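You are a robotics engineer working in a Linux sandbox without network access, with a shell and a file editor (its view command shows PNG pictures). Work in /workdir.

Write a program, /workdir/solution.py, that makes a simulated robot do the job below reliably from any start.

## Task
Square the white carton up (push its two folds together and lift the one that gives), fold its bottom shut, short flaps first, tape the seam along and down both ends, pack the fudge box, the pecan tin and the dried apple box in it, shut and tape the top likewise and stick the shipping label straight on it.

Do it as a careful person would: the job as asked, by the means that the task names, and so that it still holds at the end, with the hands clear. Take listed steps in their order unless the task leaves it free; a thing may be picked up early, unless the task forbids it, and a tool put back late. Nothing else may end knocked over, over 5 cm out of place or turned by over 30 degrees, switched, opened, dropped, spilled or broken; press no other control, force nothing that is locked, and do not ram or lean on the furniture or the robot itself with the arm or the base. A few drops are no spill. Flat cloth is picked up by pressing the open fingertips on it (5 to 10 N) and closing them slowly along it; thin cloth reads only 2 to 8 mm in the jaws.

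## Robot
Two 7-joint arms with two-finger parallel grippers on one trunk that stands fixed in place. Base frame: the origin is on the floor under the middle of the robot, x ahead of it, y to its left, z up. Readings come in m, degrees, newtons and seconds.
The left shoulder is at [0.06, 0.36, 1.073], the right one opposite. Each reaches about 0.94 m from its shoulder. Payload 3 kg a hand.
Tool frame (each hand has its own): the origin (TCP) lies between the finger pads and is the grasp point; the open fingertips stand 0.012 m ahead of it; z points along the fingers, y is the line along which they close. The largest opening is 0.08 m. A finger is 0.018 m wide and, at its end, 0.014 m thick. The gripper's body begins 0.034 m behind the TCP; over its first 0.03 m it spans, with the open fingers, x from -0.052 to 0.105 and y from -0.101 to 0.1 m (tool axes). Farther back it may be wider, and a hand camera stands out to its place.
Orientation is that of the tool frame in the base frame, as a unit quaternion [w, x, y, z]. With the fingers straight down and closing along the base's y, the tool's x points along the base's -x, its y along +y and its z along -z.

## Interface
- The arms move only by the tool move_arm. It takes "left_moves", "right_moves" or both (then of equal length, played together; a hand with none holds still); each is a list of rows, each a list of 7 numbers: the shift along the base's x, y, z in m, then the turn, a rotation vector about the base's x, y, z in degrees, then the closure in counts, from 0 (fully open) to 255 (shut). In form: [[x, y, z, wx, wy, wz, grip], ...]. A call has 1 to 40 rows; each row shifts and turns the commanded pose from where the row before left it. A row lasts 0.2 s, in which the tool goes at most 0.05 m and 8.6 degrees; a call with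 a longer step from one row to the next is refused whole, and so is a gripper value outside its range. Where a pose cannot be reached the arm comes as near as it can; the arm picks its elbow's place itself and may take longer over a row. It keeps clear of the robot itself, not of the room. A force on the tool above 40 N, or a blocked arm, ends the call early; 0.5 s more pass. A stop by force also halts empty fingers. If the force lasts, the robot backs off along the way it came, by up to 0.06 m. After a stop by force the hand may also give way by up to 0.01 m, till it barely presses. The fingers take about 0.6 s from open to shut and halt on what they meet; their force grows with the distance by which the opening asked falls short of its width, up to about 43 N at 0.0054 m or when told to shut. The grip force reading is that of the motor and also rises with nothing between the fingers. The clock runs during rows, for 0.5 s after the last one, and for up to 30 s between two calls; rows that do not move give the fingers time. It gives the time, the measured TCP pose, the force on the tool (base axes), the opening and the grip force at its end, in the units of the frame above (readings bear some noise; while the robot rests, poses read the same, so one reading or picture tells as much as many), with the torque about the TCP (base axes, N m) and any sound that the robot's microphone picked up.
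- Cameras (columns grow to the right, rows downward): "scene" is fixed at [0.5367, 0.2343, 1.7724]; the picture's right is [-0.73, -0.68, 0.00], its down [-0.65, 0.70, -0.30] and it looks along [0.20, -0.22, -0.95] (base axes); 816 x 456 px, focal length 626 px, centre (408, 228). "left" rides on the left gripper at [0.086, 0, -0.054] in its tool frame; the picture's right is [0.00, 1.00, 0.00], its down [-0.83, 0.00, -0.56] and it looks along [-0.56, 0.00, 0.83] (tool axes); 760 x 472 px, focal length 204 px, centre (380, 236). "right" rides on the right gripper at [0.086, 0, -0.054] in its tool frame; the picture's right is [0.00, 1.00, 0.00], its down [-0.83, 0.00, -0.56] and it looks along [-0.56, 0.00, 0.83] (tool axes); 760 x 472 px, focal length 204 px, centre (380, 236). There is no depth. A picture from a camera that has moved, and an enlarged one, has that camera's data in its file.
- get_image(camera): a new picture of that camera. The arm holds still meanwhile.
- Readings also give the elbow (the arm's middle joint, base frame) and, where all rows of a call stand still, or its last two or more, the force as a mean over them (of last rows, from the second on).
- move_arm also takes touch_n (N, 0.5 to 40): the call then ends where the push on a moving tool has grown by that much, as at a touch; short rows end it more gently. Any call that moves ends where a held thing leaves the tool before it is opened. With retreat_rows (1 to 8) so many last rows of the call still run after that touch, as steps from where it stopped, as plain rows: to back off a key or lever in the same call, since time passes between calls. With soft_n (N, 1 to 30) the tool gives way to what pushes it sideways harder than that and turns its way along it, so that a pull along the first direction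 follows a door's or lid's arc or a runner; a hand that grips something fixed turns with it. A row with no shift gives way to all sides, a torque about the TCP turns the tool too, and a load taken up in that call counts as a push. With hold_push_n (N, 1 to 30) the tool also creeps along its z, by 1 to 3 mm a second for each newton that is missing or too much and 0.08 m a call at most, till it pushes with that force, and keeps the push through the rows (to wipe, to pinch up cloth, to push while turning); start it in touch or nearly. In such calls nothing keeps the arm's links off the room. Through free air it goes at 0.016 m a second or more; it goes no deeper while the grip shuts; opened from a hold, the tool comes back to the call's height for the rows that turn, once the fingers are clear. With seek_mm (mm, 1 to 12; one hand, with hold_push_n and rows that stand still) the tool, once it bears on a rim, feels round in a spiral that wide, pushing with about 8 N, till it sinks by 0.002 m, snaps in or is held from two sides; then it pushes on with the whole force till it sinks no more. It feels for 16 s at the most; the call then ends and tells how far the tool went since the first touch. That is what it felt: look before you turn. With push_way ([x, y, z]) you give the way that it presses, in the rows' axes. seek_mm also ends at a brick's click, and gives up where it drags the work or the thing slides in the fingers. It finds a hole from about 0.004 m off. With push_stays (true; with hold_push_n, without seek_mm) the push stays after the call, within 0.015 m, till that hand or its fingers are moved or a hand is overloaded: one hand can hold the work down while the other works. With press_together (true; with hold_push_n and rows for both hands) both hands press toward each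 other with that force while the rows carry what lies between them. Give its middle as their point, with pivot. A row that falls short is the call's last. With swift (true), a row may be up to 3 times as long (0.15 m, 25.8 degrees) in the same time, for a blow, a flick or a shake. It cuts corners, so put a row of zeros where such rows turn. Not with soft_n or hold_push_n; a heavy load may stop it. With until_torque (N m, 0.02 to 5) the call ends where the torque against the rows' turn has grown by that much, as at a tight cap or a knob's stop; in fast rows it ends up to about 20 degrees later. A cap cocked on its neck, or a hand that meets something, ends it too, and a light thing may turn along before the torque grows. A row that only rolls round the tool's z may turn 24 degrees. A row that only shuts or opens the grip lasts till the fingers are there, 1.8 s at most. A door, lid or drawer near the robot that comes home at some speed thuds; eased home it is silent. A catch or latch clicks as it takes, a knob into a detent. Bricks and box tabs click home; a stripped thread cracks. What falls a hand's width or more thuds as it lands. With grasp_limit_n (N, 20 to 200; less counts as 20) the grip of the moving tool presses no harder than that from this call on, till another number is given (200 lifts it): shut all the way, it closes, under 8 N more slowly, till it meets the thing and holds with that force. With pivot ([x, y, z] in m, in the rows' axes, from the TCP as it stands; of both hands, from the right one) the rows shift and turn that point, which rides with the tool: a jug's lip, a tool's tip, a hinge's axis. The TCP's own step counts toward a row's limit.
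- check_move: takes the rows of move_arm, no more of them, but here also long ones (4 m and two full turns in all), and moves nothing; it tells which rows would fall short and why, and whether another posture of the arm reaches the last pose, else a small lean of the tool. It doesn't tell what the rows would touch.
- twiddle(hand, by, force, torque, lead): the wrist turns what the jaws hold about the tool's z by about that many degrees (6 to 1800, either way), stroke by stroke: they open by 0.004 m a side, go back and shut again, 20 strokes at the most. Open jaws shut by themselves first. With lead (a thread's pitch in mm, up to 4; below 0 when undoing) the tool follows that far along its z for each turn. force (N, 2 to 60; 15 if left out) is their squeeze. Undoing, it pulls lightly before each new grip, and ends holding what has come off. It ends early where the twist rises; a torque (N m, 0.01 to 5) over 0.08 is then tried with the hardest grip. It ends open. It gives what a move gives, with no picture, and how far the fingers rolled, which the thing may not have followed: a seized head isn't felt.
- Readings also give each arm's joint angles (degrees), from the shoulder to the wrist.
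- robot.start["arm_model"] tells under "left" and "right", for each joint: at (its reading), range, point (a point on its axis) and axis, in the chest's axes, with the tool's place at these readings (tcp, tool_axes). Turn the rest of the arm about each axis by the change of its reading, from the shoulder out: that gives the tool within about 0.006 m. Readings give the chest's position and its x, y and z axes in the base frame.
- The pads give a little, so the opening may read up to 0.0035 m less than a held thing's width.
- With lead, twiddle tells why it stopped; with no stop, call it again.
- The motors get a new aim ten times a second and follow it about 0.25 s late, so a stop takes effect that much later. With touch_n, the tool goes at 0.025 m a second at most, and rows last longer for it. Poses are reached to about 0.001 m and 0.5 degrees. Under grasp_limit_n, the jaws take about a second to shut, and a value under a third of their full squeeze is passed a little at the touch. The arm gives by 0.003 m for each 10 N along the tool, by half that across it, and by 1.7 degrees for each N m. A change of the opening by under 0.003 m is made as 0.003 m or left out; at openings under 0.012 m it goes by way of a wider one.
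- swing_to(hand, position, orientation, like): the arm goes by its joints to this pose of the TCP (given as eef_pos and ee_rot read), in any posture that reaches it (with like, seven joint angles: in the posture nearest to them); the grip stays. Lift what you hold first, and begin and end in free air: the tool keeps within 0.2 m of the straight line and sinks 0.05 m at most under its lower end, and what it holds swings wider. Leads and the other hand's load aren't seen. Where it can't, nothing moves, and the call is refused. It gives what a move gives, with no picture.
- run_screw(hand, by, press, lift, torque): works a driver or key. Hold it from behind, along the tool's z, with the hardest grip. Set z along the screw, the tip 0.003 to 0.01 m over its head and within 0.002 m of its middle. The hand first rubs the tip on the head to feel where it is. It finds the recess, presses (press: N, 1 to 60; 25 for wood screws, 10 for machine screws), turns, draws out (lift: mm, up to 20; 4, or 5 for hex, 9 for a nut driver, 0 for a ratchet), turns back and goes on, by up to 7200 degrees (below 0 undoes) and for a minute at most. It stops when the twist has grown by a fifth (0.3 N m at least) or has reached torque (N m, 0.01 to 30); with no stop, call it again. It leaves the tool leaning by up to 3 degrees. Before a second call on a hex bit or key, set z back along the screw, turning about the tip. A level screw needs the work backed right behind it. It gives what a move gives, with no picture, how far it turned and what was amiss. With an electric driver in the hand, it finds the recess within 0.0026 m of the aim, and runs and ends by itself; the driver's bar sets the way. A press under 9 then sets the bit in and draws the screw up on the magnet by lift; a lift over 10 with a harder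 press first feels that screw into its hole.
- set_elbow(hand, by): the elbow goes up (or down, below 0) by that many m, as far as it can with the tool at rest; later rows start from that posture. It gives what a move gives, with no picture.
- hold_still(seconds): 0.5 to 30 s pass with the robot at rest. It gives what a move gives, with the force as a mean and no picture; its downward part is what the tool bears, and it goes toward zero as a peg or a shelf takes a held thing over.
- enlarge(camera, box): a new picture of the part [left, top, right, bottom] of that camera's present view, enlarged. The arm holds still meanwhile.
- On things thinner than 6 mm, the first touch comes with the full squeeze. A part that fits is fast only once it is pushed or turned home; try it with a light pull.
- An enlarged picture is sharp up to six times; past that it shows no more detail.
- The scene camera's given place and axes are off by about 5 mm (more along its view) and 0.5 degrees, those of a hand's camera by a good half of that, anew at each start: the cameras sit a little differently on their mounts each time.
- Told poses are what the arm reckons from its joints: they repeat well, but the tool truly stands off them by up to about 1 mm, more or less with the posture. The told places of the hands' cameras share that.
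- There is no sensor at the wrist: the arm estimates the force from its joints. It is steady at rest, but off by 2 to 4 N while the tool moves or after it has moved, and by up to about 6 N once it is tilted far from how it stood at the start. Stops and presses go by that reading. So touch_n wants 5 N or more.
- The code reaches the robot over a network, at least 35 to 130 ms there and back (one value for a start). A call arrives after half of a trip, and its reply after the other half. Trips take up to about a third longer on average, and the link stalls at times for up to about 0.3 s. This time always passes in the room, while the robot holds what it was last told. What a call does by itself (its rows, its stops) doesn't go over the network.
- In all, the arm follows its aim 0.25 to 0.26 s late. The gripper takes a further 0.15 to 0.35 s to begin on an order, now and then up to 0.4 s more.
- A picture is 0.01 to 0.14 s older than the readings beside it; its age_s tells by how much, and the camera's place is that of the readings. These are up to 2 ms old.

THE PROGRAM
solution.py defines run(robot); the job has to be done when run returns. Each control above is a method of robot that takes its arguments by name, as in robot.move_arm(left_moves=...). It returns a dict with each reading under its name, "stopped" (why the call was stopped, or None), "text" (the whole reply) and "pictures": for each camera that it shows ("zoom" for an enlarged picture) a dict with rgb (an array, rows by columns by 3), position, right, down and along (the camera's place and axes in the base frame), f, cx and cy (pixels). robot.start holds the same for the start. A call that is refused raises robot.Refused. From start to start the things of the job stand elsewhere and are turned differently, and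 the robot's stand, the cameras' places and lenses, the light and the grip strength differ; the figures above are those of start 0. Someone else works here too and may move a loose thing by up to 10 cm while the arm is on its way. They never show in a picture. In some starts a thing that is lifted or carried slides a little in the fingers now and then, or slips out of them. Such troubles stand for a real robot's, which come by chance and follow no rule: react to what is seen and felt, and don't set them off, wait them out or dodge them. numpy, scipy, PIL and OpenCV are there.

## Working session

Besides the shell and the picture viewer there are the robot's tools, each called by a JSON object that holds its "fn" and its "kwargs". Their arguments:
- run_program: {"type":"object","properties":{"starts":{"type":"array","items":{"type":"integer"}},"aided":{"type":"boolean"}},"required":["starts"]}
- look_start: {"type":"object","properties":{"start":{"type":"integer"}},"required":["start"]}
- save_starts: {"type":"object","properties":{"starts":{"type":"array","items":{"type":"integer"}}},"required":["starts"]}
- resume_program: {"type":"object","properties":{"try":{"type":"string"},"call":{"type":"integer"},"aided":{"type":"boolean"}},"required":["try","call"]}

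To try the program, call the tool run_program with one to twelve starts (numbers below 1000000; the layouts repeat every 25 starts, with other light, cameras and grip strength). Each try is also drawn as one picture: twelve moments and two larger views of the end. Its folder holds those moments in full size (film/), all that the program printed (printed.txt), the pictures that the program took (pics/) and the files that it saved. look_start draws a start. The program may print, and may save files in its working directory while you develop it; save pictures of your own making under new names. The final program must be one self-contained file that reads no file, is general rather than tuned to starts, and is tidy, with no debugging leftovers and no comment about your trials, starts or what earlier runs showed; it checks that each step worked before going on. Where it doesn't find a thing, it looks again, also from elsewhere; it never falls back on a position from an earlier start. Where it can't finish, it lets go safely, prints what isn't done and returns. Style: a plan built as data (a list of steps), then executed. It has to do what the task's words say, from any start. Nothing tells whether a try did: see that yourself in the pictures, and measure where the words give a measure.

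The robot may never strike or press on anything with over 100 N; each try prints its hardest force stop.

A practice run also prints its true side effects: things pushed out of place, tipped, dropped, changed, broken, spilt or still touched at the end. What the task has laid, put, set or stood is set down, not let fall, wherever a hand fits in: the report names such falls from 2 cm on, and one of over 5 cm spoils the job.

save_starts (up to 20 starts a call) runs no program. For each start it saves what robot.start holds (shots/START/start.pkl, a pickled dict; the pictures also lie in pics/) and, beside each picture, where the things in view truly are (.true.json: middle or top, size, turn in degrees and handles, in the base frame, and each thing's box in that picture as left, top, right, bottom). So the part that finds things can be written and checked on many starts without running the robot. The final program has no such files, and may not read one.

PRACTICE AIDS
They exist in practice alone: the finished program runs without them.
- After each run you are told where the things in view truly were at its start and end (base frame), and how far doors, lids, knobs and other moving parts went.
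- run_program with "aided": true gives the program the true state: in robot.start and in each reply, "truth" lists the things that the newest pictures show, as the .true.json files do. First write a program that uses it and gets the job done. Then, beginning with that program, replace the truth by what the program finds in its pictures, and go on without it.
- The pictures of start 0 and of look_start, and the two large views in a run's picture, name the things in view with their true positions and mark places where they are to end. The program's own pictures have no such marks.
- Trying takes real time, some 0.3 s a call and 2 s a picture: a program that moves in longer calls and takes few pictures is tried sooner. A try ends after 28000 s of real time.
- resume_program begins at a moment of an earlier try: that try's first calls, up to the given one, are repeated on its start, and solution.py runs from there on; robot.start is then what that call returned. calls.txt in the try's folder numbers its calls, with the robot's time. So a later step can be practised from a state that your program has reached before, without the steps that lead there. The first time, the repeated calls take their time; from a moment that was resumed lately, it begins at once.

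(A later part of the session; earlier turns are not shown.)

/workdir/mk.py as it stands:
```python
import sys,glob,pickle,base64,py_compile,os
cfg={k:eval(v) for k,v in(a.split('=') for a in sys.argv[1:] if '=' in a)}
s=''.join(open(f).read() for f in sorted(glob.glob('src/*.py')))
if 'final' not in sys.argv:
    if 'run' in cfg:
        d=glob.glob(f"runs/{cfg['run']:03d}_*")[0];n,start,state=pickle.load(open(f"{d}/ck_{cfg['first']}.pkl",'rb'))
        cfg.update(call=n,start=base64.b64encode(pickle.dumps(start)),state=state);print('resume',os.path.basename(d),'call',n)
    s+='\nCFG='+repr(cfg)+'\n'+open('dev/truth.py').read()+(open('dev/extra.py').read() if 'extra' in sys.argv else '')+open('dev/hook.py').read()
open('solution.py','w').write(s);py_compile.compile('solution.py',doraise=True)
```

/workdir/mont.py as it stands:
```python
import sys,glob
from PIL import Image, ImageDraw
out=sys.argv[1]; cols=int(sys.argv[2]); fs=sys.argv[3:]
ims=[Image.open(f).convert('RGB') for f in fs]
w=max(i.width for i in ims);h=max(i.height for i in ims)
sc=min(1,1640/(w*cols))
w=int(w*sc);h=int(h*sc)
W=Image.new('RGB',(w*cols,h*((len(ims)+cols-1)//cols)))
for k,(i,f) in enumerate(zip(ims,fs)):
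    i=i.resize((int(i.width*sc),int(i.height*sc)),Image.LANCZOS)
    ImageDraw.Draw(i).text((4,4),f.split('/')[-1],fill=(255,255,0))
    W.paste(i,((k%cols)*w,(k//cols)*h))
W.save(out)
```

```bash
cd /workdir && sed -n 291,560p src/d_job.py
```

```text
    def lay_down(self):
        """Clasp the carton between both hands and lay it on its side, its open end toward the robot."""
        rig, carton = self.rig, self.scene.carton
        place = carton.place
        rig.fly(place, both(lambda side: [clasping(side, 0, -0.03, 0.05), clasping(side, 0, -0.012)]))
        rig.move(place, both(lambda side: [clasping(side, 0, 0.007)]), 0.004)
        rig.move(place, both(lambda side: [clasping(side, angle, 0.007, 0.008) for angle in sweep(0, 90, 6)]), 0.012, 6.1)
        rig.move(place, both(lambda side: [clasping(side, 90, 0.007, 0.001), clasping(side, 90, -0.003, 0.001)]), 0.004)
        rig.move(place, both(lambda side: [clasping(side, 90, -0.02), clasping(side, 90, -0.03, 0.1)]), 0.03)
        lying = Carton(*place.shifted(0, 0), 180 - carton.shear, 0, 0, 0, 0, ON_BOTTOM, True)
        if not self.observe(lying).lying:
            raise Trouble("the carton has not turned over")

    def spin(self):
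        """Turn the shut carton end for end, in two quarter turns."""
        rig, carton = self.rig, self.scene.carton
        place, rim = carton.place, carton.rim
        total = 180 + self.station.yaw - carton.yaw
        for first, last, half, offset in ((0, 90, SIDE, 0.085), (0, total - 90, END, 0.052)):
            def at(side, angle, gap=0, lift=0, half=half, offset=offset):
                return nudging(side, rim, angle, half, offset, gap).moved(lift * Z)

            rig.fly(place, both(lambda side: [at(side, first, 0.015, 0.06)]))
            rig.move(place, both(lambda side: [at(side, first, 0.015)]), 0.02)
            rig.move(place, both(lambda side: [at(side, angle) for angle in sweep(first, last, 5)]), 0.012)
            rig.move(place, both(lambda side: [at(side, last, 0.012), at(side, last, 0.015, 0.06)]), 0.02)
        self.observe(carton._replace(yaw=self.station.yaw))

    # -------- flaps

    def check_pinched(self, hand):
        if not 0.0015 < self.rig.opening(hand) < 0.007:
            raise Trouble("the flap is not between the fingers")

    def fold_short_flaps(self):
        """Fold both short flaps in and leave the left hand holding them down."""
        rig, carton = self.rig, self.scene.carton
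        place, rim = carton.place, carton.rim
        start = {LEFT: carton.left, RIGHT: carton.right}
        ready = both(lambda side: pushing_in(side, rim, start[side], 0.008 if start[side] < -20 else 0.014))
        rig.fly(place, both(lambda side: [ready[side].moved((0, side * 0.035, 0.08))]))
        rig.move(place, both(lambda side: [ready[side].moved((0, side * 0.035, 0.008)), ready[side]]), 0.03)
        together = abs(start[LEFT] - start[RIGHT]) < 30
        for sides in [HANDS] if together else [[side] for side in sorted(HANDS, key=start.get, reverse=True)]:
            count = len(sweep(start[sides[0]], 103, 8))
            rig.move(place, {side: [pushing_in(side, rim, angle) for angle in np.linspace(start[side], 103, count)]
                             + [pushing_in(side, rim, 103, -0.006)] for side in sides}, 0.008)
        rig.move(place, {LEFT: [pushing_in(LEFT, rim, angle, 0.004) for angle in (90, 60)]
                         + [tip_at(vec(0, 0.13, rim + 0.09), lean(LEFT, 60), PAD, 0.05)]}, 0.02)
        place = self.observe(carton._replace(left=58, right=105), hands=[LEFT]).place
        rig.fly(place, {LEFT: [bridging(rim, 0.07, 0.11), bridging(rim, 0.02, 0.06)]})
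        rig.move(place, {LEFT: [bridging(rim, 0.016, 0.04), bridging(rim, 0.004, 0.015), bridging(rim, 0, -0.004)]}, 0.008)
        rig.move(place, {RIGHT: [pushing_in(RIGHT, rim, 90, 0.01), tip_at(vec(-0.02, -0.15, rim + 0.045), lean(RIGHT, 70), PAD, 0.05)]}, 0.02)
        self.observe(self.scene.carton._replace(left=90, right=90), hands=[RIGHT])

    def fold_long_flaps(self):
        """Crease both long flaps in over the short ones, which then stay under them."""
        rig, carton = self.rig, self.scene.carton
        place, tilt = carton.place, 85 if carton.rim == ON_FLAPS else 72

        def pinch(side, angle):
            rig.fly(place, {side: [pinching(side, carton, angle, 0.05, tilt, 0.06).moved(0.04 * Z),
                                   pinching(side, carton, angle, 0.05, tilt, 0.04)]})
            rig.move(place, {side: [pinching(side, carton, angle, 0.05, tilt)]}, 0.02)
            rig.grip([side], 0, grasp_limit_n=200)
            self.check_pinched(side)

        def bend(sides, first, last, step=5):
            rig.move(place, {side: [pinching(side, carton, angle, 0, tilt) for angle in sweep(first, last, step)] for side in sides}, 0.015)

        pinch(RIGHT, carton.near)
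        bend([RIGHT], carton.near, 40)
        rig.move(BASE, {LEFT: [rig.aim[LEFT].backed(0.11).jaws(0.05)]}, 0.03)
        bend([RIGHT], 40, 75)
        rig.fly(place, {LEFT: [tip_at(vec(0.05, 0.17, carton.rim + 0.13), lean(LEFT, 60), PAD, 0.05)]})
        pinch(LEFT, carton.far)
        bend([LEFT], carton.far, 78)
        bend(HANDS, 70, 42, 8)
        rig.grip(HANDS, 0.03)
        rig.move(place, both(lambda side: [pinching(side, carton, 42, 0.03, tilt, 0.045)]), 0.02)
        carton = self.observe(carton._replace(near=40, far=36))
        if min(carton.near, carton.far) < 20:
            raise Trouble("the long flaps have not stayed folded")

    def spread_flaps(self):
        """Crease all four flaps outward so that a hand fits in."""
        rig, carton = self.rig, self.scene.carton
        place, rim = carton.place, carton.rim
        rig.fly(place, both(lambda side: [pushing_out(side, rim, 0, 0.015).moved(0.05 * Z)]))
        rig.move(place, both(lambda side: [pushing_out(side, rim, 0, 0.012)]), 0.02)
        rig.move(place, both(lambda side: [pushing_out(side, rim, angle) for angle in sweep(0, 120, 6)]), 0.008)
        rig.move(place, both(lambda side: [pushing_out(side, rim, angle) for angle in sweep(105, 60, 15)]
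                             + [pushing_out(side, rim, 50, 0.05)]), 0.02)
        carton = self.observe(carton._replace(left=-64, right=-64))
        place = carton.place
        reachable = [angle for angle in range(-60, -35, 5) if rig.arms[LEFT].slack(place.pose(pinching(LEFT, carton, angle, 0, 72))) > 0.02]
        peak = {LEFT: min(reachable, default=-35), RIGHT: -72}
        rig.fly(place, both(lambda side: [pinching(side, carton, 0, 0.04, 72, 0.04).moved(0.07 * Z)]))
        rig.move(place, both(lambda side: [pinching(side, carton, 0, 0.04, 72, 0.03).moved(0.03 * Z), pinching(side, carton, 0, 0.04, 72)]), 0.02)
        rig.grip(HANDS, 0, grasp_limit_n=200)
        for side in HANDS:
            self.check_pinched(side)
        parts = [*sweep(0, 1, 0.08), *sweep(0.85, 0.5, 0.12)]
        rig.move(place, both(lambda side: [pinching(side, carton, part * peak[side], 0, 72) for part in parts]), 0.015)
        rig.grip(HANDS, 0.03)
        rig.move(place, both(lambda side: [pinching(side, carton, peak[side] / 2, 0.03, 72, out).moved(lift * Z)
                                           for out, lift in ((0.04, 0.01), (0.06, 0.1))]), 0.02)
        carton = self.observe(carton._replace(near=peak[RIGHT] / 2, far=peak[LEFT] / 2))
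        if max(carton[4:8]) > -12:
            raise Trouble("the flaps have not stayed open")

    # -------- taping

    def hold_shut(self):
        """Bring both long flaps down with the right hand and press the carton onto the table."""
        rig, carton = self.rig, self.scene.carton
        place, rim = carton.place, carton.rim
        if min(carton.near, carton.far) < 75:
            rig.fly(place, {RIGHT: [holding(rim, 0.1, OPEN, 0.04), holding(rim, 0.075, OPEN)]})
            rig.move(place, {RIGHT: [holding(rim, 0.056, OPEN)]}, 0.008)
            path = [holding(rim, 0.066 * cos(angle) + BOARD * sin(angle), WIDTH - 0.132 * sin(min(90, angle + 6)) + 2 * BOARD * cos(angle + 6))
                    for angle in range(38, 91, 4)]
        else:
            rig.fly(place, {RIGHT: [holding(rim, 0.06, 0.018), holding(rim, 0.02, 0.018)]})
            path = []
        rig.move(place, {RIGHT: path + [holding(rim, -0.004, 0.018)]}, 0.003)
        rig.shift(RIGHT, float(np.clip(rig.give(RIGHT)[2] - 0.009, -0.005, 0.005)) * Z, 0.003)
        self.observe(carton._replace(near=90, far=90, left=90, right=90), hands=[LEFT])

    def feel(self, place, poses, direction, force):
        """Step the left hand through the poses till the push on it has grown by the force; give that pose's index."""
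        rig, direction = self.rig, rot(Z, place.yaw) @ direction
        least = math.inf
        for index, pose in enumerate(poses):
            rig.move(place, {LEFT: [pose]}, 0.003)
            least = min(least, rig.force(LEFT) @ direction)
            if rig.force(LEFT) @ direction > least + force:
                return index
        raise Trouble("the roller has not met the carton")

    def roll_tape(self, grasp):
        """Roll tape from past the middle of the seam to its left end and down the wall, and cut it."""
        rig, carton = self.rig, self.scene.carton
        place, rim = carton.place, carton.rim

        def at(y, z, slant):
            return rolling(grasp, y, rim + z, slant)

        rig.fly(place, {LEFT: [at(0.2, 0.12, 40)]}, direct=True)
        rig.limber(LEFT, place, [at(-0.008, 0.012, 38), at(0.106, 0.012, 50), at(0.125, -0.045, 65), at(0.13, -0.045, 28), at(0.17, -0.045, 28)])
        rig.move(place, {LEFT: [at(-0.008, 0.06, 38), at(-0.008, 0.028, 38)]})
        heights = sweep(0.023, 0.001, 0.002)
        z = heights[self.feel(place, [at(-0.008, z, 38) for z in heights], Z, 6)]
        rig.move(place, {LEFT: [at(0.07, z, 38), at(0.106, z, 50)]}, 0.006, 4)
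        corner = [at(END + 0.0145 * sin(angle), z - 0.009 * (1 - cos(angle)), 50 + angle / 6) for angle in range(0, 91, 15)]
        rig.move(place, {LEFT: corner + [at(END + 0.017, z - 0.014, 65)]}, 0.004, 4)
        ys = sweep(END + 0.015, END, 0.0015)
        y = ys[self.feel(place, [at(y, z - 0.014, 65) for y in ys], Y, 2.5)]
        rig.move(place, {LEFT: [at(y, -0.045, 65)]}, 0.005)
        rig.move(place, {LEFT: [at(y + max(0, 0.02 * sin(47 - slant)), -0.045, slant) for slant in (50, 42, 35, 28)]}, 0.01, 3)
        rig.move(place, {LEFT: [at(0.17, -0.045, 28)]}, 0.008)
        rig.move(place, {LEFT: [at(0.25, 0.1, 30)]}, 0.04)

    def tape_half(self, last=False):
        """Hold the flaps shut and tape the left half of the seam and the left end."""
        rig, scene = self.rig, self.scene
        self.hold_shut()
        hand, grasp = self.approach(GUN, neat=False)
        spot = self.gun_home if last else scene.places[GUN]
        if not last and self.in_the_way(GUN, spot, ceiling(self.station.point(WORK_ROOM))):
            spot = self.free_spot(GUN, hand, grasp, np.empty((0, 3)), spot)
        self.take(GUN, hand, grasp)
        carried = self.station.shifted(0.08, 0.38, -60).pose(grasp.jaws(0).moved(0.28 * Z))
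        self.travel(BASE, {LEFT: carried}, 0.2, direct=True)
        self.roll_tape(grasp)
        rig.shift(RIGHT, 0.025 * Z, 0.008)
        self.go_home(RIGHT)
        rig.fly(BASE, {LEFT: [carried]}, direct=True)
        self.set_down(GUN, hand, grasp, spot)
        self.observe()

    # -------- packing and labelling

    def pack(self, name):
        rig, scene = self.rig, self.scene
        choice = self.approach(name, neat=True)
        if not choice:
            self.move_aside(name)
            choice = self.approach(name, neat=True)
        hand, grasp = choice
        self.take(name, hand, grasp)
        (y, floor, dip), (_, width, height) = SLOTS[name], GOODS[name]
        place = scene.carton.place
        down = Pose(vec(-0.014, y, floor + height * cos(dip) + width / 2 * abs(sin(dip))), rot(X, dip) @ reaching(PACKING_TILT), 0)
        self.travel(place, {hand: down.moved((-0.005, 0, 0.27 - down.p[2]))}, 0.27)
        self.check_held(name, hand)
        rig.move(place, {hand: [down.moved(0.02 * Z)]}, 0.02)
        rig.move(place, {hand: [down]}, 0.005)
        rig.grip([hand], width + 0.012)
        del scene.places[name]
        rig.move(place, {hand: [down.jaws(width + 0.012).moved(lift * Z) for lift in (0.015, 0.27 - down.p[2])]}, 0.03)
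        if hand == LEFT or not any(other in scene.places for other in GOODS):
            self.observe()
        else:
            rig.fly(place, {RIGHT: [Pose(vec(-0.1, -0.25, 0.3), reaching(PACKING_TILT), OPEN)]})
            self.observe(hands=[LEFT])

    def label(self):
        rig, scene = self.rig, self.scene
        edge, top = LABEL[0][0], LABEL[2][0]
        self.travel(scene.places[FEEDER], {RIGHT: nipping(edge - 0.04, top + 0.15, 38, OPEN)})
        if not scene.seek(FEEDER, scene.look(RIGHT)):
            self.search(FEEDER)
        feeder = scene.places[FEEDER]
        rig.move(feeder, {RIGHT: [nipping(edge - 0.02, top + 0.007, 38, 0.024)]}, 0.03)
        rig.move(feeder, {RIGHT: [nipping(edge + 0.001, top + 0.007, 38, 0.024)]}, 0.005)
        rig.grip([RIGHT], 0)
        rig.move(feeder, {RIGHT: [nipping(edge + x, top + z, 38, 0) for x, z in ((-0.01, 0.02), (-0.03, 0.05), (-0.05, 0.09))]}, 0.007)
        place = scene.carton.place.shifted(-0.03, 0.015, 90)
        lid = ON_BOTTOM + 0.0015
        self.travel(place, {RIGHT: nipping(-0.035, lid + 0.1, 35, 0)})
        rig.move(place, {RIGHT: [nipping(x, lid + z, 35, 0) for x, z in ((-0.035, 0.078), (-0.055, 0.05), (-0.062, 0.03), (-0.065, 0.02))]}, 0.004)

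        def dab(x, z, opening=0.035):
            return tip_at(vec(x, 0, lid + z), rot(Z, -90) @ lean(LEFT, 40), -PAD, opening)

        rig.fly(place, {LEFT: [dab(0.06, 0.1), dab(0.025, 0.02)]})
        rig.move(place, {LEFT: [dab(0.025, -0.003), dab(0.025, 0.008), dab(-0.005, 0.008), dab(-0.005, -0.003)]}, 0.005)
        rig.move(place, {RIGHT: [nipping(-0.065, lid + 0.024, 35, 0.016)]})
        rig.move(place, {RIGHT: [nipping(-0.1, lid + 0.024, 35, 0.016)]}, 0.003)
        rig.move(place, {RIGHT: [nipping(-0.2, lid + 0.1, 35, 0.016)]}, 0.03)
        self.go_home(RIGHT)
        for opening, xs in ((0.04, sweep(-0.005, -0.07, 0.022)), (0.004, sweep(-0.07, 0.03, 0.025))):
            rig.move(place, {LEFT: [dab(x, z, opening) for x in xs for z in (0.012, 0.012, -0.003, -0.003, 0.012)]}, 0.013)
        self.observe()


Step = namedtuple("Step", "what action arguments", defaults=[()])
PLAN = [
    Step("find the things", Job.survey),
    Step("make room", Job.clear_table),
    Step("square the carton up", Job.square_up),
    Step("stand it bottom up", Job.stand_up),
    Step("fold the bottom's short flaps", Job.fold_short_flaps),
    Step("fold the bottom's long flaps", Job.fold_long_flaps),
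    Step("tape one half of the bottom", Job.tape_half),
    Step("turn the carton round", Job.spin),
    Step("tape the other half of the bottom", Job.tape_half),
    Step("lay the carton on its side", Job.lay_down),
    Step("stand it on its bottom", Job.stand_up),
    Step("spread the top flaps", Job.spread_flaps),
    *(Step(f"pack the {name}", Job.pack, (name,)) for name in GOODS),
    Step("fold the top's short flaps", Job.fold_short_flaps),
    Step("fold the top's long flaps", Job.fold_long_flaps),
    Step("tape one half of the top", Job.tape_half),
    Step("turn the carton round again", Job.spin),
    Step("tape the other half of the top", Job.tape_half, (True,)),
    Step("stick the label on", Job.label),
]
```

```bash
cd /workdir; cat dev/truth.py; cat brief.sh last.sh; cat v/pre.py; cat dev/sub.py
```

```text
def true_places(T):
    o={}
    for n,t in T.items():
        if n in GOODS: o[n]=Place(*t['centre'][:2],t['yaw']+90*(n==APPLE))
        if n=='blue tape gun': o[GUN]=Place(*t['handles'][0][:2],t['yaw']).shifted(.123,.0256)
        if n=='label feeder': o[FEEDER]=Place(*t['centre'][:2],t['yaw']+90).shifted(-.0255,0)
    return o
def true_carton(T,g):
    c=lambda n:T.get('white carton '+n)
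    if not(c('left wall') and c('right wall') and c('back wall')):
        if g.shear in(2,178) and c('inside'):
            P=Place(*c('inside')['top'][:2],c('inside')['yaw']+90).shifted(.044,-.075)
            return g.at(P._replace(yaw=wrap(P.yaw+90)-90))
        return None
    L,R,B=[np.array(c(n+' wall')['centre'])-TABLE_TOP for n in('left','right','back')];C=(L+R)/2;ax=np.array(c('left wall')['axis'])
    yaw=math.degrees(math.atan2(-(L-R)[0],(L-R)[1]));yaw=g.yaw+wrap(yaw-g.yaw,180);P=Place(C[0],C[1],yaw);lying=abs(ax[2])<.7
    d=P.local(B)-P.local(C);k=d[2] if lying else d[0];shear=math.degrees(math.atan2(abs(k),-d[1]*np.sign(k)))
    now=c('left wall')['now'];shear=now if abs(now-shear)<abs(180-now-shear) else 180-now
    f=dict(near=g.near,far=g.far,left=g.left,right=g.right)
    for n,t in T.items():
        if 'flap' not in n: continue
        p=P.local(np.array(t['pivot'])-TABLE_TOP)-P.local(C)
        if lying: p=vec(p[2],p[1],-p[0])
        if p[2]<0: continue
        f[('left' if p[1]>0 else 'right') if abs(p[1])>.09 else ('far' if p[0]>0 else 'near')]=t['now']
    if lying and g.rim==ON_BOTTOM: P=P.shifted(-.0357,0)
    return g.at(P,shear=shear,lying=bool(lying),**f)
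#!/bin/bash
# brief.sh [run]: troubles only
n=${1:-$(ls runs | tail -1 | cut -d_ -f1)}
for d in $(ls -d runs/${n}_* | sort -V); do echo "== $d $(tail -1 $d/log.txt)"; awk '/^[0-9]+ /{h=$0;next} /^(end|Not done)/{next} /^    (see|carton)/&&!/BAD|MISS/{next} {if(h)print h;h="";print}' $d/log.txt | cut -c1-${W:-210}; done; date +%T
#!/bin/bash
# last.sh cols npics nruns
ds=$(ls -d runs/* | sort -t/ -k2 -n | tail -${3:-1}); fs=""
for d in $ds; do echo "== $d $(date +%T)"; cat $d/log.txt; fs="$fs $(ls $d/pics/*zoom*.png 2>/dev/null | tail -${2:-12})"; done
[ -n "${fs// /}" ] && python3 mont.py v/a.png ${1:-3} $fs; true
import glob,pickle,time,zlib,os
exec(compile(''.join(open(f).read() for f in sorted(glob.glob('src/*.py'))),'sol','exec'))
exec(open('dev/truth.py').read())
from PIL import Image
np.set_printoptions(precision=3,suppress=True,linewidth=170)
def I(v): return '['+' '.join(f'{x:.0f}' for x in v)+']'
L=pickle.load(open('dev/layouts.pkl','rb'))
class R_:
    def __init__(s,S): s.start=S
rig=Rig(R_(L[0][4]))
def rich(x):
    if isinstance(x,tuple) and x and isinstance(x[0],str) and x[0][0]=='@': return globals()[x[0][1:]](*x[1])
    if isinstance(x,dict): return {k:rich(v) for k,v in x.items()}
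    return x
def load(f):
    step,S,raw,cams,args,T=pickle.loads(zlib.decompress(open(f,'rb').read()));sc=Scene(None);vars(sc).update(rich(S));V=[]
    for r,c in zip(raw,cams):
        v=View({**r[0],'rgb':cv2.imdecode(r[0]['rgb'],1)},*r[1:]);v.sort_colours(*sc.light[c]);v.camera=c;V.append(v)
    return step,sc,V,[rich(a) for a in args],T
PAL=np.array([(255,255,255),(150,40,40),(160,60,220),(60,120,255),(0,200,0),(240,220,0),(255,130,0),(40,40,40),(0,90,90)],np.uint8)
def crop(v,solids,size=400,pad=.35,cls=False,more=()):
    im=(PAL[v.colours] if cls else np.clip(v.rgb,0,255).astype(np.uint8)).copy();p=v.project(np.vstack(solids));c=(p.min(0)+p.max(0))/2;h=np.ptp(p,axis=0).max()*(.5+pad);k=size/2/h
    im=cv2.warpAffine(im,np.array([[k,0,size/2-k*c[0]],[0,k,size/2-k*c[1]]]),(size,size),flags=cv2.INTER_NEAREST if cls else cv2.INTER_CUBIC)
    for S,col in((solids,(0,255,0)),(more,(255,0,255))):
        for s in S: cv2.polylines(im,[cv2.convexHull(np.rint(((v.project(s)-c)*k+size/2)*16).astype(np.int32))],True,col,1,cv2.LINE_AA,4)
    return im
def sheet(tiles,cols=4,out='v/a.png'):
    tiles=list(tiles)+[tiles[0]*0]*(-len(tiles)%cols);Image.fromarray(np.vstack([np.hstack(tiles[i:i+cols]) for i in range(0,len(tiles),cols)])).save(out)
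def sub(f,a,b):
    f='src/'+{'a':'a_base','b':'b_see','c':'c_poses','d':'d_job','e':'e_run'}[f]+'.py' if len(f)==1 else f
    s=open(f).read();assert s.count(a)==1,(f,a,s.count(a));open(f,'w').write(s.replace(a,b))
def redef(f,name,new,indent='    '):
    import re
    f='src/'+{'a':'a_base','b':'b_see','c':'c_poses','d':'d_job','e':'e_run'}[f]+'.py'
    s=open(f).read();m=re.search(r'^'+indent+'def '+name+r'\(.*?\n(?=\n*(?:'+indent+r'\S|\S|\Z))',s,re.S|re.M);assert m,name
    open(f,'w').write(s[:m.start()]+new.strip('\n')+'\n'+s[m.end():])
```

```bash
cd /workdir && ls runs | tail -12; ./brief.sh 053; ./brief.sh 054; ls runs/053_*/ | head -80; cat v/fake.py
```

```text
052_start1
052_start3
052_start37
052_start4
053_start1
053_start37
054_start0
054_start10
054_start16
054_start20
054_start23
054_start8
== runs/053_start1 end @356 660s
0 find the things @0 0s
    see 3 label feeder [20 -3 177] BAD
4 fold the bottom's short flaps @41 74s
    carton 48 [0.673 0.136 2.824] [87 -1 -0 90 106]  err [-3 1 -2 1 -3 0 -32 -1] [0.46 0.01 0.  ] BAD
5 fold the bottom's long flaps @54 98s
   ! 65 119s mo fold_long_flaps:1157 |l p[688 231 199] w4.7 F[9 3 25] q[-54 56 57 110 58 54 -31] |r p[659 39 197] w3.9 F[-8 -6 8] q[2 48 20 91 83 73 116] 
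17 tape one half of the top @288 528s
   ! 291 538s mo hold_shut:1206<tape_half:1245 |r p[663 40 123] w19.5 F[-9 -5 26] q[1 47 32 98 61 33 58] 
   ! 293 542s mo travel:840<approach:977 |l p[823 498 143] w80.1 F[0 -1 -1] q[12 49 -29 86 64 35 109] |r p[663 40 122] w19.5 F[-9 -5 26] q[1 47 32 98 62 32 57] 
   ! 295 545s mo take:996<tape_half:1250 |l p[824 498 33] w60.1 F[2 -0 -1] q[8 61 -23 80 72 30 102] |r p[663 40 122] w19.5 F[-10 -5 26] q[1 47 32 98 62 32 57] 
   ! 296 546s mo take:997<tape_half:1250 |l p[823 498 32] w22.1 F[2 0 -2] q[8 61 -23 80 72 30 102] |r p[663 40 122] w19.5 F[-9 -5 25] q[1 47 32 98 62 32 57] 
   ! 297 547s mo take:999<tape_half:1250 |l p[823 498 52] w22.1 F[1 0 -6] q[8 58 -24 82 71 30 102] |r p[663 40 122] w19.5 F[-9 -4 25] q[1 47 32 98 62 32 57] 
   ! 298 550s mo travel:840<tape_half:1252 |l p[575 525 332] w22.1 F[1 -0 -7] q[88 31 -111 136 64 43 116] |r p[663 40 122] w19.5 F[-9 -4 26] q[1 47 32 98 62 32 57] 
   ! 299 557s sw roll_tape:1228<tape_half:1254 |l p[669 434 404] w22.1 F[2 -0 -6] q[-80 -14 65 128 105 42 -69] |r p[663 40 122] w19.5 F[-9 -4 26] q[1 47 32 98 62 32 58] 
   ! 300 559s mo roll_tape:1229<tape_half:1254 |l p[656 219 315] w22.1 F[2 -0 -7] q[-81 -28 92 131 140 32 -80] |r p[663 40 122] w19.5 F[-9 -4 26] q[1 47 32 98 62 32 58] 
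   ! 301 560s mo feel:1214<roll_tape:1231 |l p[656 220 310] w22.1 F[2 0 -6] q[-82 -28 93 131 140 33 -80] |r p[663 40 122] w19.5 F[-9 -5 26] q[1 47 32 98 62 32 58] 
   ! 302 561s mo feel:1214<roll_tape:1231 |l p[656 219 308] w22.1 F[3 0 -7] q[-82 -28 93 131 141 33 -80] |r p[663 40 122] w19.5 F[-9 -4 26] q[1 47 32 98 62 32 58] 
   ! 303 561s mo feel:1214<roll_tape:1231 |l p[657 220 306] w22.1 F[2 -0 -6] q[-82 -28 94 131 141 33 -80] |r p[663 40 122] w19.5 F[-9 -4 26] q[1 47 32 98 62 32 58] 
   ! 304 562s mo feel:1214<roll_tape:1231 |l p[657 220 304] w22.1 F[2 0 -7] q[-83 -29 94 131 141 34 -80] |r p[663 40 122] w19.5 F[-8 -4 25] q[1 47 32 98 62 32 58] 
   ! 305 563s mo feel:1214<roll_tape:1231 |l p[656 220 303] w22.1 F[3 0 -7] q[-83 -29 94 131 141 34 -80] |r p[663 40 122] w19.5 F[-9 -4 25] q[1 47 32 98 62 32 58] 
   ! 306 564s mo feel:1214<roll_tape:1231 |l p[657 219 301] w21.8 F[3 -0 -4] q[-83 -29 95 131 142 34 -80] |r p[663 40 122] w19.5 F[-9 -4 24] q[1 47 32 98 62 32 57] 
   ! 307 564s mo feel:1214<roll_tape:1231 |l p[656 219 300] w21.8 F[2 -0 -2] q[-83 -29 95 132 142 34 -81] |r p[663 40 122] w19.5 F[-9 -4 23] q[1 47 32 98 62 32 57] 
   ! 308 565s mo feel:1214<roll_tape:1231 |l p[656 220 299] w21.8 F[1 0 2] q[-84 -29 95 132 142 35 -80] |r p[663 40 121] w19.5 F[-8 -4 22] q[1 47 32 98 62 32 57] 
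   ! 309 571s mo roll_tape:1232<tape_half:1254 |l p[666 369 273] w21.8 F[1 -1 -1] q[-111 -24 101 135 131 57 -77] |r p[663 40 121] w19.5 F[-8 -4 22] q[1 47 32 98 62 32 57] 
   ! 310 577s mo roll_tape:1234<tape_half:1254 |l p[670 430 217] w22.1 F[2 -0 -7] q[-136 -34 116 133 133 78 -70] |r p[663 40 121] w19.5 F[-9 -5 23] q[1 47 32 98 62 32 57] 
   ! 311 578s mo feel:1214<roll_tape:1236 |l p[669 428 217] w22.1 F[2 1 -7] q[-135 -34 116 133 133 78 -70] |r p[663 40 121] w19.5 F[-9 -4 24] q[1 47 32 98 62 32 57] 
   ! 312 578s mo feel:1214<roll_tape:1236 |l p[669 426 217] w22.1 F[2 1 -8] q[-135 -34 116 133 133 78 -70] |r p[663 40 121] w19.5 F[-9 -4 23] q[1 47 32 98 62 32 57] 
   ! 313 579s mo feel:1214<roll_tape:1236 |l p[669 425 217] w22.1 F[3 1 -8] q[-135 -34 116 134 133 78 -70] |r p[663 40 121] w19.5 F[-9 -4 23] q[1 47 32 98 62 32 57] 
   ! 314 580s mo feel:1214<roll_tape:1236 |l p[669 423 217] w22.1 F[2 1 -7] q[-134 -34 116 134 133 78 -70] |r p[663 40 121] w19.5 F[-9 -4 23] q[1 47 32 98 62 32 57] 
   ! 315 581s mo feel:1214<roll_tape:1236 |l p[669 422 217] w22.1 F[2 1 -8] q[-134 -33 116 134 133 78 -70] |r p[663 40 121] w19.5 F[-9 -4 24] q[1 47 32 98 62 32 57] 
   ! 316 581s mo feel:1214<roll_tape:1236 |l p[669 420 217] w22.1 F[3 2 -7] q[-134 -33 116 134 134 78 -70] |r p[663 40 121] w19.5 F[-9 -4 23] q[1 47 32 98 62 32 57] 
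   ! 317 582s mo feel:1214<roll_tape:1236 |l p[668 419 217] w22.1 F[3 1 -7] q[-134 -33 116 134 134 77 -70] |r p[663 40 121] w19.5 F[-9 -4 23] q[1 47 32 98 62 32 57] 
   ! 318 583s mo feel:1214<roll_tape:1236 |l p[668 418 217] w22.1 F[3 3 -7] q[-134 -33 116 134 134 77 -70] |r p[663 40 121] w19.5 F[-9 -4 23] q[1 47 32 98 62 32 57] 
   ! 319 585s mo roll_tape:1237<tape_half:1254 |l p[668 418 177] w22.1 F[1 4 -6] q[-137 -39 120 133 138 81 -72] |r p[663 40 121] w19.5 F[-9 -4 24] q[1 47 32 98 62 32 57] 
   ! 320 589s mo roll_tape:1238<tape_half:1254 |l p[662 319 258] w22.1 F[3 3 -8] q[-97 -32 99 134 139 40 -91] |r p[663 40 121] w19.5 F[-9 -4 23] q[1 47 32 98 62 32 57] 
   ! 321 590s mo roll_tape:1239<tape_half:1254 |l p[666 363 258] w22.1 F[2 -2 -7] q[-104 -31 99 134 134 45 -91] |r p[663 40 121] w19.5 F[-9 -4 24] q[1 47 32 98 62 32 57] 
   ! 322 592s mo roll_tape:1240<tape_half:1254 |l p[670 449 400] w22.1 F[2 -0 -7] q[-92 -23 74 128 106 45 -73] |r p[663 40 122] w19.0 F[-10 -4 25] q[1 47 32 98 61 33 58] 
19 tape the other half of the top @346 642s
   TROUBLE 355 ding = self.robot.swing_to(hand=NAME[hand], position=(pose.p + TABLE_TOP).tolist(),
                   ~~~~~~~~~~~~~~~~~~~^^^^^^^^^^^^^^^^^^^^^^^^^^^^^^^^^^^^^^^^^^^^^^^^^^^^^^^^^
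                                       orientation=orientation.tolist(), like=list(map(float, like)))
                                       ^^^^^^^^^^^^^^^^^^^^^^^^^^^^^^^^^^^^^^^^^^^^^^^^^^^^^^^^^^^^^^
  File "solution.py", line 1392, in call
    r=getattr(s.r,name)(**k);s.n+=1
           ~~~~~~~~~~~~^^
Refused: it found no way there; nothing moved

Could not tape the other half of the top: it found no way there; nothing moved.
== runs/053_start37 end @161 298s
0 find the things @0 0s
    see 3 label feeder [3 3 -178] BAD
5 fold the bottom's long flaps @46 83s
   ! 57 105s mo fold_long_flaps:1157 |l p[701 222 198] w4.7 F[13 4 24] q[-44 51 46 104 65 63 -33] |r p[663 34 201] w4.7 F[-8 -5 16] q[-9 51 35 93 74 64 117] 
8 tape the other half of the bottom @123 232s
   TROUBLE 160 ding = self.robot.swing_to(hand=NAME[hand], position=(pose.p + TABLE_TOP).tolist(),
                   ~~~~~~~~~~~~~~~~~~~^^^^^^^^^^^^^^^^^^^^^^^^^^^^^^^^^^^^^^^^^^^^^^^^^^^^^^^^^
                                       orientation=orientation.tolist(), like=list(map(float, like)))
                                       ^^^^^^^^^^^^^^^^^^^^^^^^^^^^^^^^^^^^^^^^^^^^^^^^^^^^^^^^^^^^^^
  File "solution.py", line 1392, in call
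    r=getattr(s.r,name)(**k);s.n+=1
           ~~~~~~~~~~~~^^
Refused: it found no way there; nothing moved

Could not tape the other half of the bottom: it found no way there; nothing moved.
23:15:08
== runs/054_start0 end @6 3s
0 find the things @0 0s
    see 3 label feeder [-432 398 79] BAD
1 make room @5 3s
   TROUBLE 5 Trouble("the fudge box can't be reached")
Could not make room: the fudge box can't be reached.
== runs/054_start8 end @87 173s
0 find the things @0 0s
    see 3 label feeder [-184 403 155] BAD
4 fold the bottom's short flaps @49 104s
    carton 56 [0.675 0.131 2.311] [87 -1 -0 93 107]  err [-2 3 -3 2 -6 -1 -35 -2] [0.51 0.01 0.  ] BAD
6 tape one half of the bottom @80 158s
   TROUBLE 86 Trouble('the left hand fell short of its aim')
Could not tape one half of the bottom: the left hand fell short of its aim.
== runs/054_start10 end @93 171s
4 fold the bottom's short flaps @50 94s
    carton 57 [0.674 0.068 3.592] [87 -1 -1 59 104]  err [7 0 2 -1 10 2 -1 1] [0.63 0.   0.  ] BAD
    carton 62 [0.673 0.067 3.592] [87 -1 -1 92 92]  err [-3 2 6 -3 0 9 -2 -2] [0.38 0.   0.01] BAD
6 tape one half of the bottom @81 147s
   ! 92 171s mo travel:877<tape_half:1321 |l p[719 488 288] w0.0 F[-0 -2 -0] q[34 33 -61 101 64 68 78] |r p[686 -22 195] w17.1 F[2 1 8] q[-12 42 38 98 46 44 67] stopped in row 9 (left hand): the held thing left
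   TROUBLE 92 Trouble('a move was stopped (stopped in row 9 (left hand): the held thing left the tool; the commanded pose is now the measured one)')
Could not tape one half of the bottom: a move was stopped (stopped in row 9 (left hand): the held thing left the tool; the commanded pose is now the measured one).
== runs/054_start16 end @29 75s
0 find the things @0 0s
    see 3 dried apple box [160 -215 -18] BAD
1 make room @5 3s
   TROUBLE 28 Trouble('the left hand fell short of its aim')
Could not make room: the left hand fell short of its aim.
== runs/054_start20 end @74 172s
3 stand it bottom up @66 156s
   TROUBLE 73 Trouble('the left hand fell short of its aim')
Could not stand it bottom up: the left hand fell short of its aim.
== runs/054_start23 end @141 264s
0 find the things @0 0s
    see 3 label feeder [-342 -49 80] BAD
4 fold the bottom's short flaps @50 94s
    carton 57 [0.677 0.131 2.811] [87 -1 -0 93 106]  err [0 -1 0 -1 5 -0 -35 -1] [0.58 0.01 0.  ] BAD
6 tape one half of the bottom @81 144s
    carton 86 [ 0.673  0.134 -0.512] [87 40 90 90 90]  err [2 0 0 -1 50 -0 0 0] [0.75 0.01 0.  ] BAD
    carton 124 [0.668 0.132 0.512] [87 38 53 88 89]  err [1 -1 -0 -0 -0 38 2 0] [0.77 0.01 0.03] BAD
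8 tape the other half of the bottom @137 253s
   ! 140 264s mo hold_shut:1273<tape_half:1314 |r p[684 46 215] w22.9 F[2 2 4] q[14 36 15 95 69 44 61] stopped in row 29 (right hand): the force on the tool passed its limit at 41 N (the readings are from after
   TROUBLE 140 Trouble('a move was stopped (stopped in row 29 (right hand): the force on the tool passed its limit at 41 N (the readings are from after the stop); the commanded pose is now the measured one)')
Could not tape the other half of the bottom: a move was stopped (stopped in row 29 (right hand): the force on the tool passed its limit at 41 N (the readings are from after the stop); the commanded pose is now 
23:15:08
runs/053_start1/:
calls.txt
ck_0.pkl
ck_1.pkl
ck_10.pkl
ck_11.pkl
ck_12.pkl
ck_13.pkl
ck_14.pkl
ck_15.pkl
ck_16.pkl
ck_17.pkl
ck_18.pkl
ck_19.pkl
ck_2.pkl
ck_3.pkl
ck_4.pkl
ck_5.pkl
ck_6.pkl
ck_7.pkl
ck_8.pkl
ck_9.pkl
film
film.png
log.txt
pics
printed.txt
see_003_dried.pk
see_003_flat.pk
see_003_fudge.pk
see_003_label.pk
see_003_pecan.pk
see_003_tape.pk
see_008_tape.pk
see_030_carton.pk
see_040_carton.pk
see_048_carton.pk
see_053_carton.pk
see_071_carton.pk
see_076_carton.pk
see_078_tape.pk
see_119_carton.pk
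see_131_carton.pk
see_135_carton.pk
see_137_tape.pk
see_179_carton.pk
see_188_carton.pk
see_198_carton.pk
see_206_carton.pk
see_215_carton.pk
see_218_fudge.pk
see_229_carton.pk
see_232_pecan.pk
see_242_carton.pk
see_245_dried.pk
see_257_carton.pk
see_264_carton.pk
see_269_carton.pk
see_287_carton.pk
see_292_carton.pk
see_294_tape.pk
see_333_carton.pk
see_345_carton.pk
see_349_carton.pk
see_351_tape.pk
solution.py
trace.txt

runs/053_start37/:
calls.txt
ck_0.pkl
ck_1.pkl
ck_2.pkl
ck_3.pkl
ck_4.pkl
ck_5.pkl
ck_6.pkl
ck_7.pkl
ck_8.pkl
film
import glob,pickle,os,time,traceback
exec(compile(''.join(open(f).read() for f in sorted(glob.glob('src/*.py'))),'sol','exec'))
from PIL import Image
np.set_printoptions(precision=3,suppress=True,linewidth=170)
L=pickle.load(open('dev/layouts.pkl','rb'));VERB=os.environ.get('V')
class Fake:
    class Refused(Exception): pass
    def __init__(s,S): s.start=S;s.t=0;s.calls=0;s.pics=0;s.notes={};s.pts=[]
    def bind(s,job):
        s.job=job;s.q={h:job.rig.joints(h) for h in HANDS};s.aim=dict(job.rig.aim)
    def note(s,k,v,extra=''):
        if k not in s.notes or v>s.notes[k][0]: s.notes[k]=(round(float(v),3),extra)
    def reply(s):
        r={'stopped':None}
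        for h in HANDS:
            a=s.aim[h];n=NAME[h];r.update({n+'_eef_pos':a.p+TABLE_TOP,n+'_ee_rot':np.roll(Rotation.from_matrix(a.R).as_quat(),1),n+'_gripper_width':a.w,n+'_joint angles':s.q[h],n+'_force':[0,0,0]})
        return r
    def check(s,chart):
        P={}
        for h in HANDS:
            a=s.aim[h];J=s.job.rig.arms[h].forward(s.q[h])[2];ball=np.vstack([np.eye(3),-np.eye(3)])
            P[h]=np.vstack([hand_points(a),J[5]+ball*.055,(J[5]*.7+J[3]*.3)+ball*.06]);p=P[h]
            pen=(cells(chart,p)-p[:,2])*cells(s.job.scene.table,p)
            if pen.max()>.002 and not(pen[:len(HAND_POINTS)].max()<=.002 and pen[-12:].max()<=.002): s.note('hit'+NAME[h][0],pen.max(),p[pen.argmax()])
            if s.rec: s.pts.append(s.job.station.local(p[p[:,2]<.1]))
        d=np.linalg.norm(P[1][::5,None]-P[-1][::5],axis=2).min()
        if d<.012: s.note('hands',.012-d)
    def move_arm(s,left_moves=None,right_moves=None,**kw):
        s.calls+=1;chart=s.job.scene.heights(but=['carton']+[GUN]*s.gun,margin=0)
        for i in range(len(left_moves or right_moves)):
            for h,rows in((LEFT,left_moves),(RIGHT,right_moves)):
                if not rows: continue
                r=np.array(rows[i]);assert np.linalg.norm(r[:3])<=.05 and np.linalg.norm(r[3:6])<=8.6
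                a=s.aim[h];a=s.aim[h]=Pose(a.p+r[:3],Rotation.from_rotvec(r[3:6],degrees=True).as_matrix()@a.R,.08*(1-r[6]/255))
                q,miss=s.job.rig.arms[h].solve(a,s.q[h],40)
                if abs(q-s.q[h]).max()>35: s.note('jump'+NAME[h][0],abs(q-s.q[h]).max(),q.round())
                s.q[h]=q
                if miss>.002: s.note('miss'+NAME[h][0],miss,(q.round(),round(s.job.rig.arms[h].slack(a),3)))
            s.t+=.2
            if i%2==0: s.check(chart)
        s.check(chart);s.t+=.5;return s.reply()
    def swing_to(s,hand,position,orientation,like):
        h=LEFT if hand=='left' else RIGHT;s.aim[h]=a=Pose(np.array(position)-TABLE_TOP,Rotation.from_quat(np.roll(orientation,-1)).as_matrix(),s.aim[h].w)
        q,miss=s.job.rig.arms[h].solve(a,like,100);s.t+=6
        if VERB: print('    swing',hand,s.q[h].round(),q.round())
        s.q[h]=q
        if miss>.002: s.note('swing',miss,q.round())
        return s.reply()
def look(self,*c): self.rig.robot.pics+=len(c);return []
Scene.look=look;Scene.seek=lambda *a,**k:True
Scene.fit_carton=lambda self,v,g,*a,**k:(g[0],Match(1,0,0))
for n in('check_pinched','check_held','check_taped','check_packed','check_label'): setattr(Job,n,lambda *a,**k:None)
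def feel(self,place,poses,d,f): self.rig.move(place,{LEFT:poses[:6]});return 5
Job.feel=feel
if os.path.exists('dev/fake_more.py'): exec(open('dev/fake_more.py').read())
tiles=[];allp=[]
for s in eval(os.environ.get('S','range(25)')):
    places,carton,table,clutter,S=L[s];f=Fake(S);job=Job(f);f.bind(job);sc=job.scene;t0=time.time()
    sc.places={k:Place(*v) for k,v in places.items()};sc.carton=Carton(*carton);sc.table=table;sc.clutter=clutter;f.rec=0;f.gun=0
    im=np.zeros(GRID.shape,np.uint8);im[table]=(90,30,30);im[clutter]=(120,120,60)
    def draw(col):
        for b in sc.bodies(): m=footprint(b);im[m&(depth(m)<.008)]=col
    draw((150,150,150))
    next(job.lookouts());job.station=job.choose_station()
    print(s,'station',np.array(job.station),'D',round(job.station.distance((.06,-.36)),3))
    for i,st in enumerate(PLAN[1:],1):
        f.notes={};before=dict(sc.places);n=st.action.__name__;f.rec=n in('fold_short_flaps','fold_long_flaps','spin','lay_down','spread_flaps');f.gun=n=='tape_half'
        try: st.action(job,*st.arguments)
        except Exception as e: print('  ',i,n,'EXC',repr(e) if isinstance(e,Trouble) else traceback.format_exc()[-400:]);break
        mv=[k[:5] for k in sc.places if sc.places[k].distance(before[k])>.001]
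        if f.notes or(mv and n!='tape_half'): print('  ',i,n,mv or '',str(f.notes or '').replace('array',''))
        if n=='spin' and i<10: draw((0,255,0))
    if VERB or s==0: print('   time',round(f.t),'calls',f.calls,'pics',f.pics,round(time.time()-t0))
    t=np.ascontiguousarray(im[30:190,70:360][::-1,::-1]);cv2.putText(t,str(s),(3,14),0,.5,(255,255,255));tiles.append(t);allp+=f.pts
tiles+=[tiles[0]*0]*(-len(tiles)%5)
Image.fromarray(np.vstack([np.hstack(tiles[i:i+5]) for i in range(0,len(tiles),5)])).save('v/a.png')
if VERB:
    p=np.vstack(allp)
    for y in np.arange(.28,-.3,-.02): print(f'{y:5.2f}',' '.join((lambda m:f'{p[m,2].min()*1000:3.0f}' if m.any() else '  .')((abs(p[:,0]-x)<=.01)&(abs(p[:,1]-y)<=.01)) for x in np.arange(-.22,.22,.02)))
```

View /workdir/start0/pics/000_scene.png

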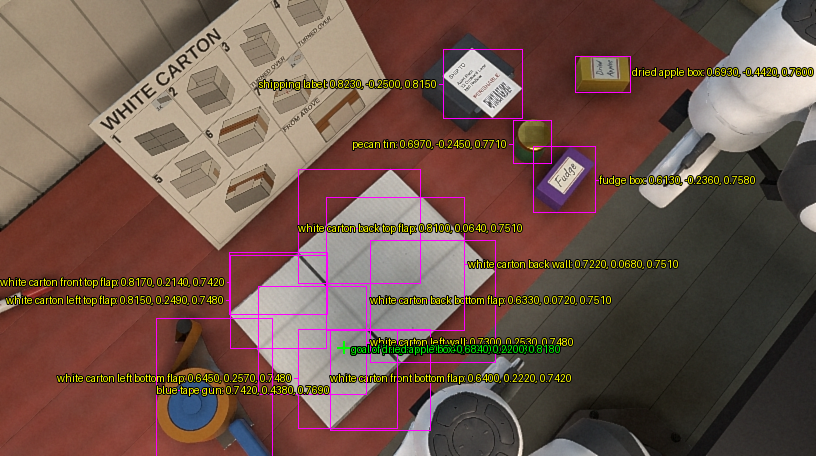

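```bash
cd /workdir && python3 mk.py truth=2 && ls runs | head -8 && ls runs/001*/pics runs/002*/pics | head -40
```

```text
003_start25
004_start0
005_start25
007_start37
008_start37
009_start37
010_start37
010_start62ls: cannot access 'runs/001*/pics': No such file or directory
ls: cannot access 'runs/002*/pics': No such file or directory
```

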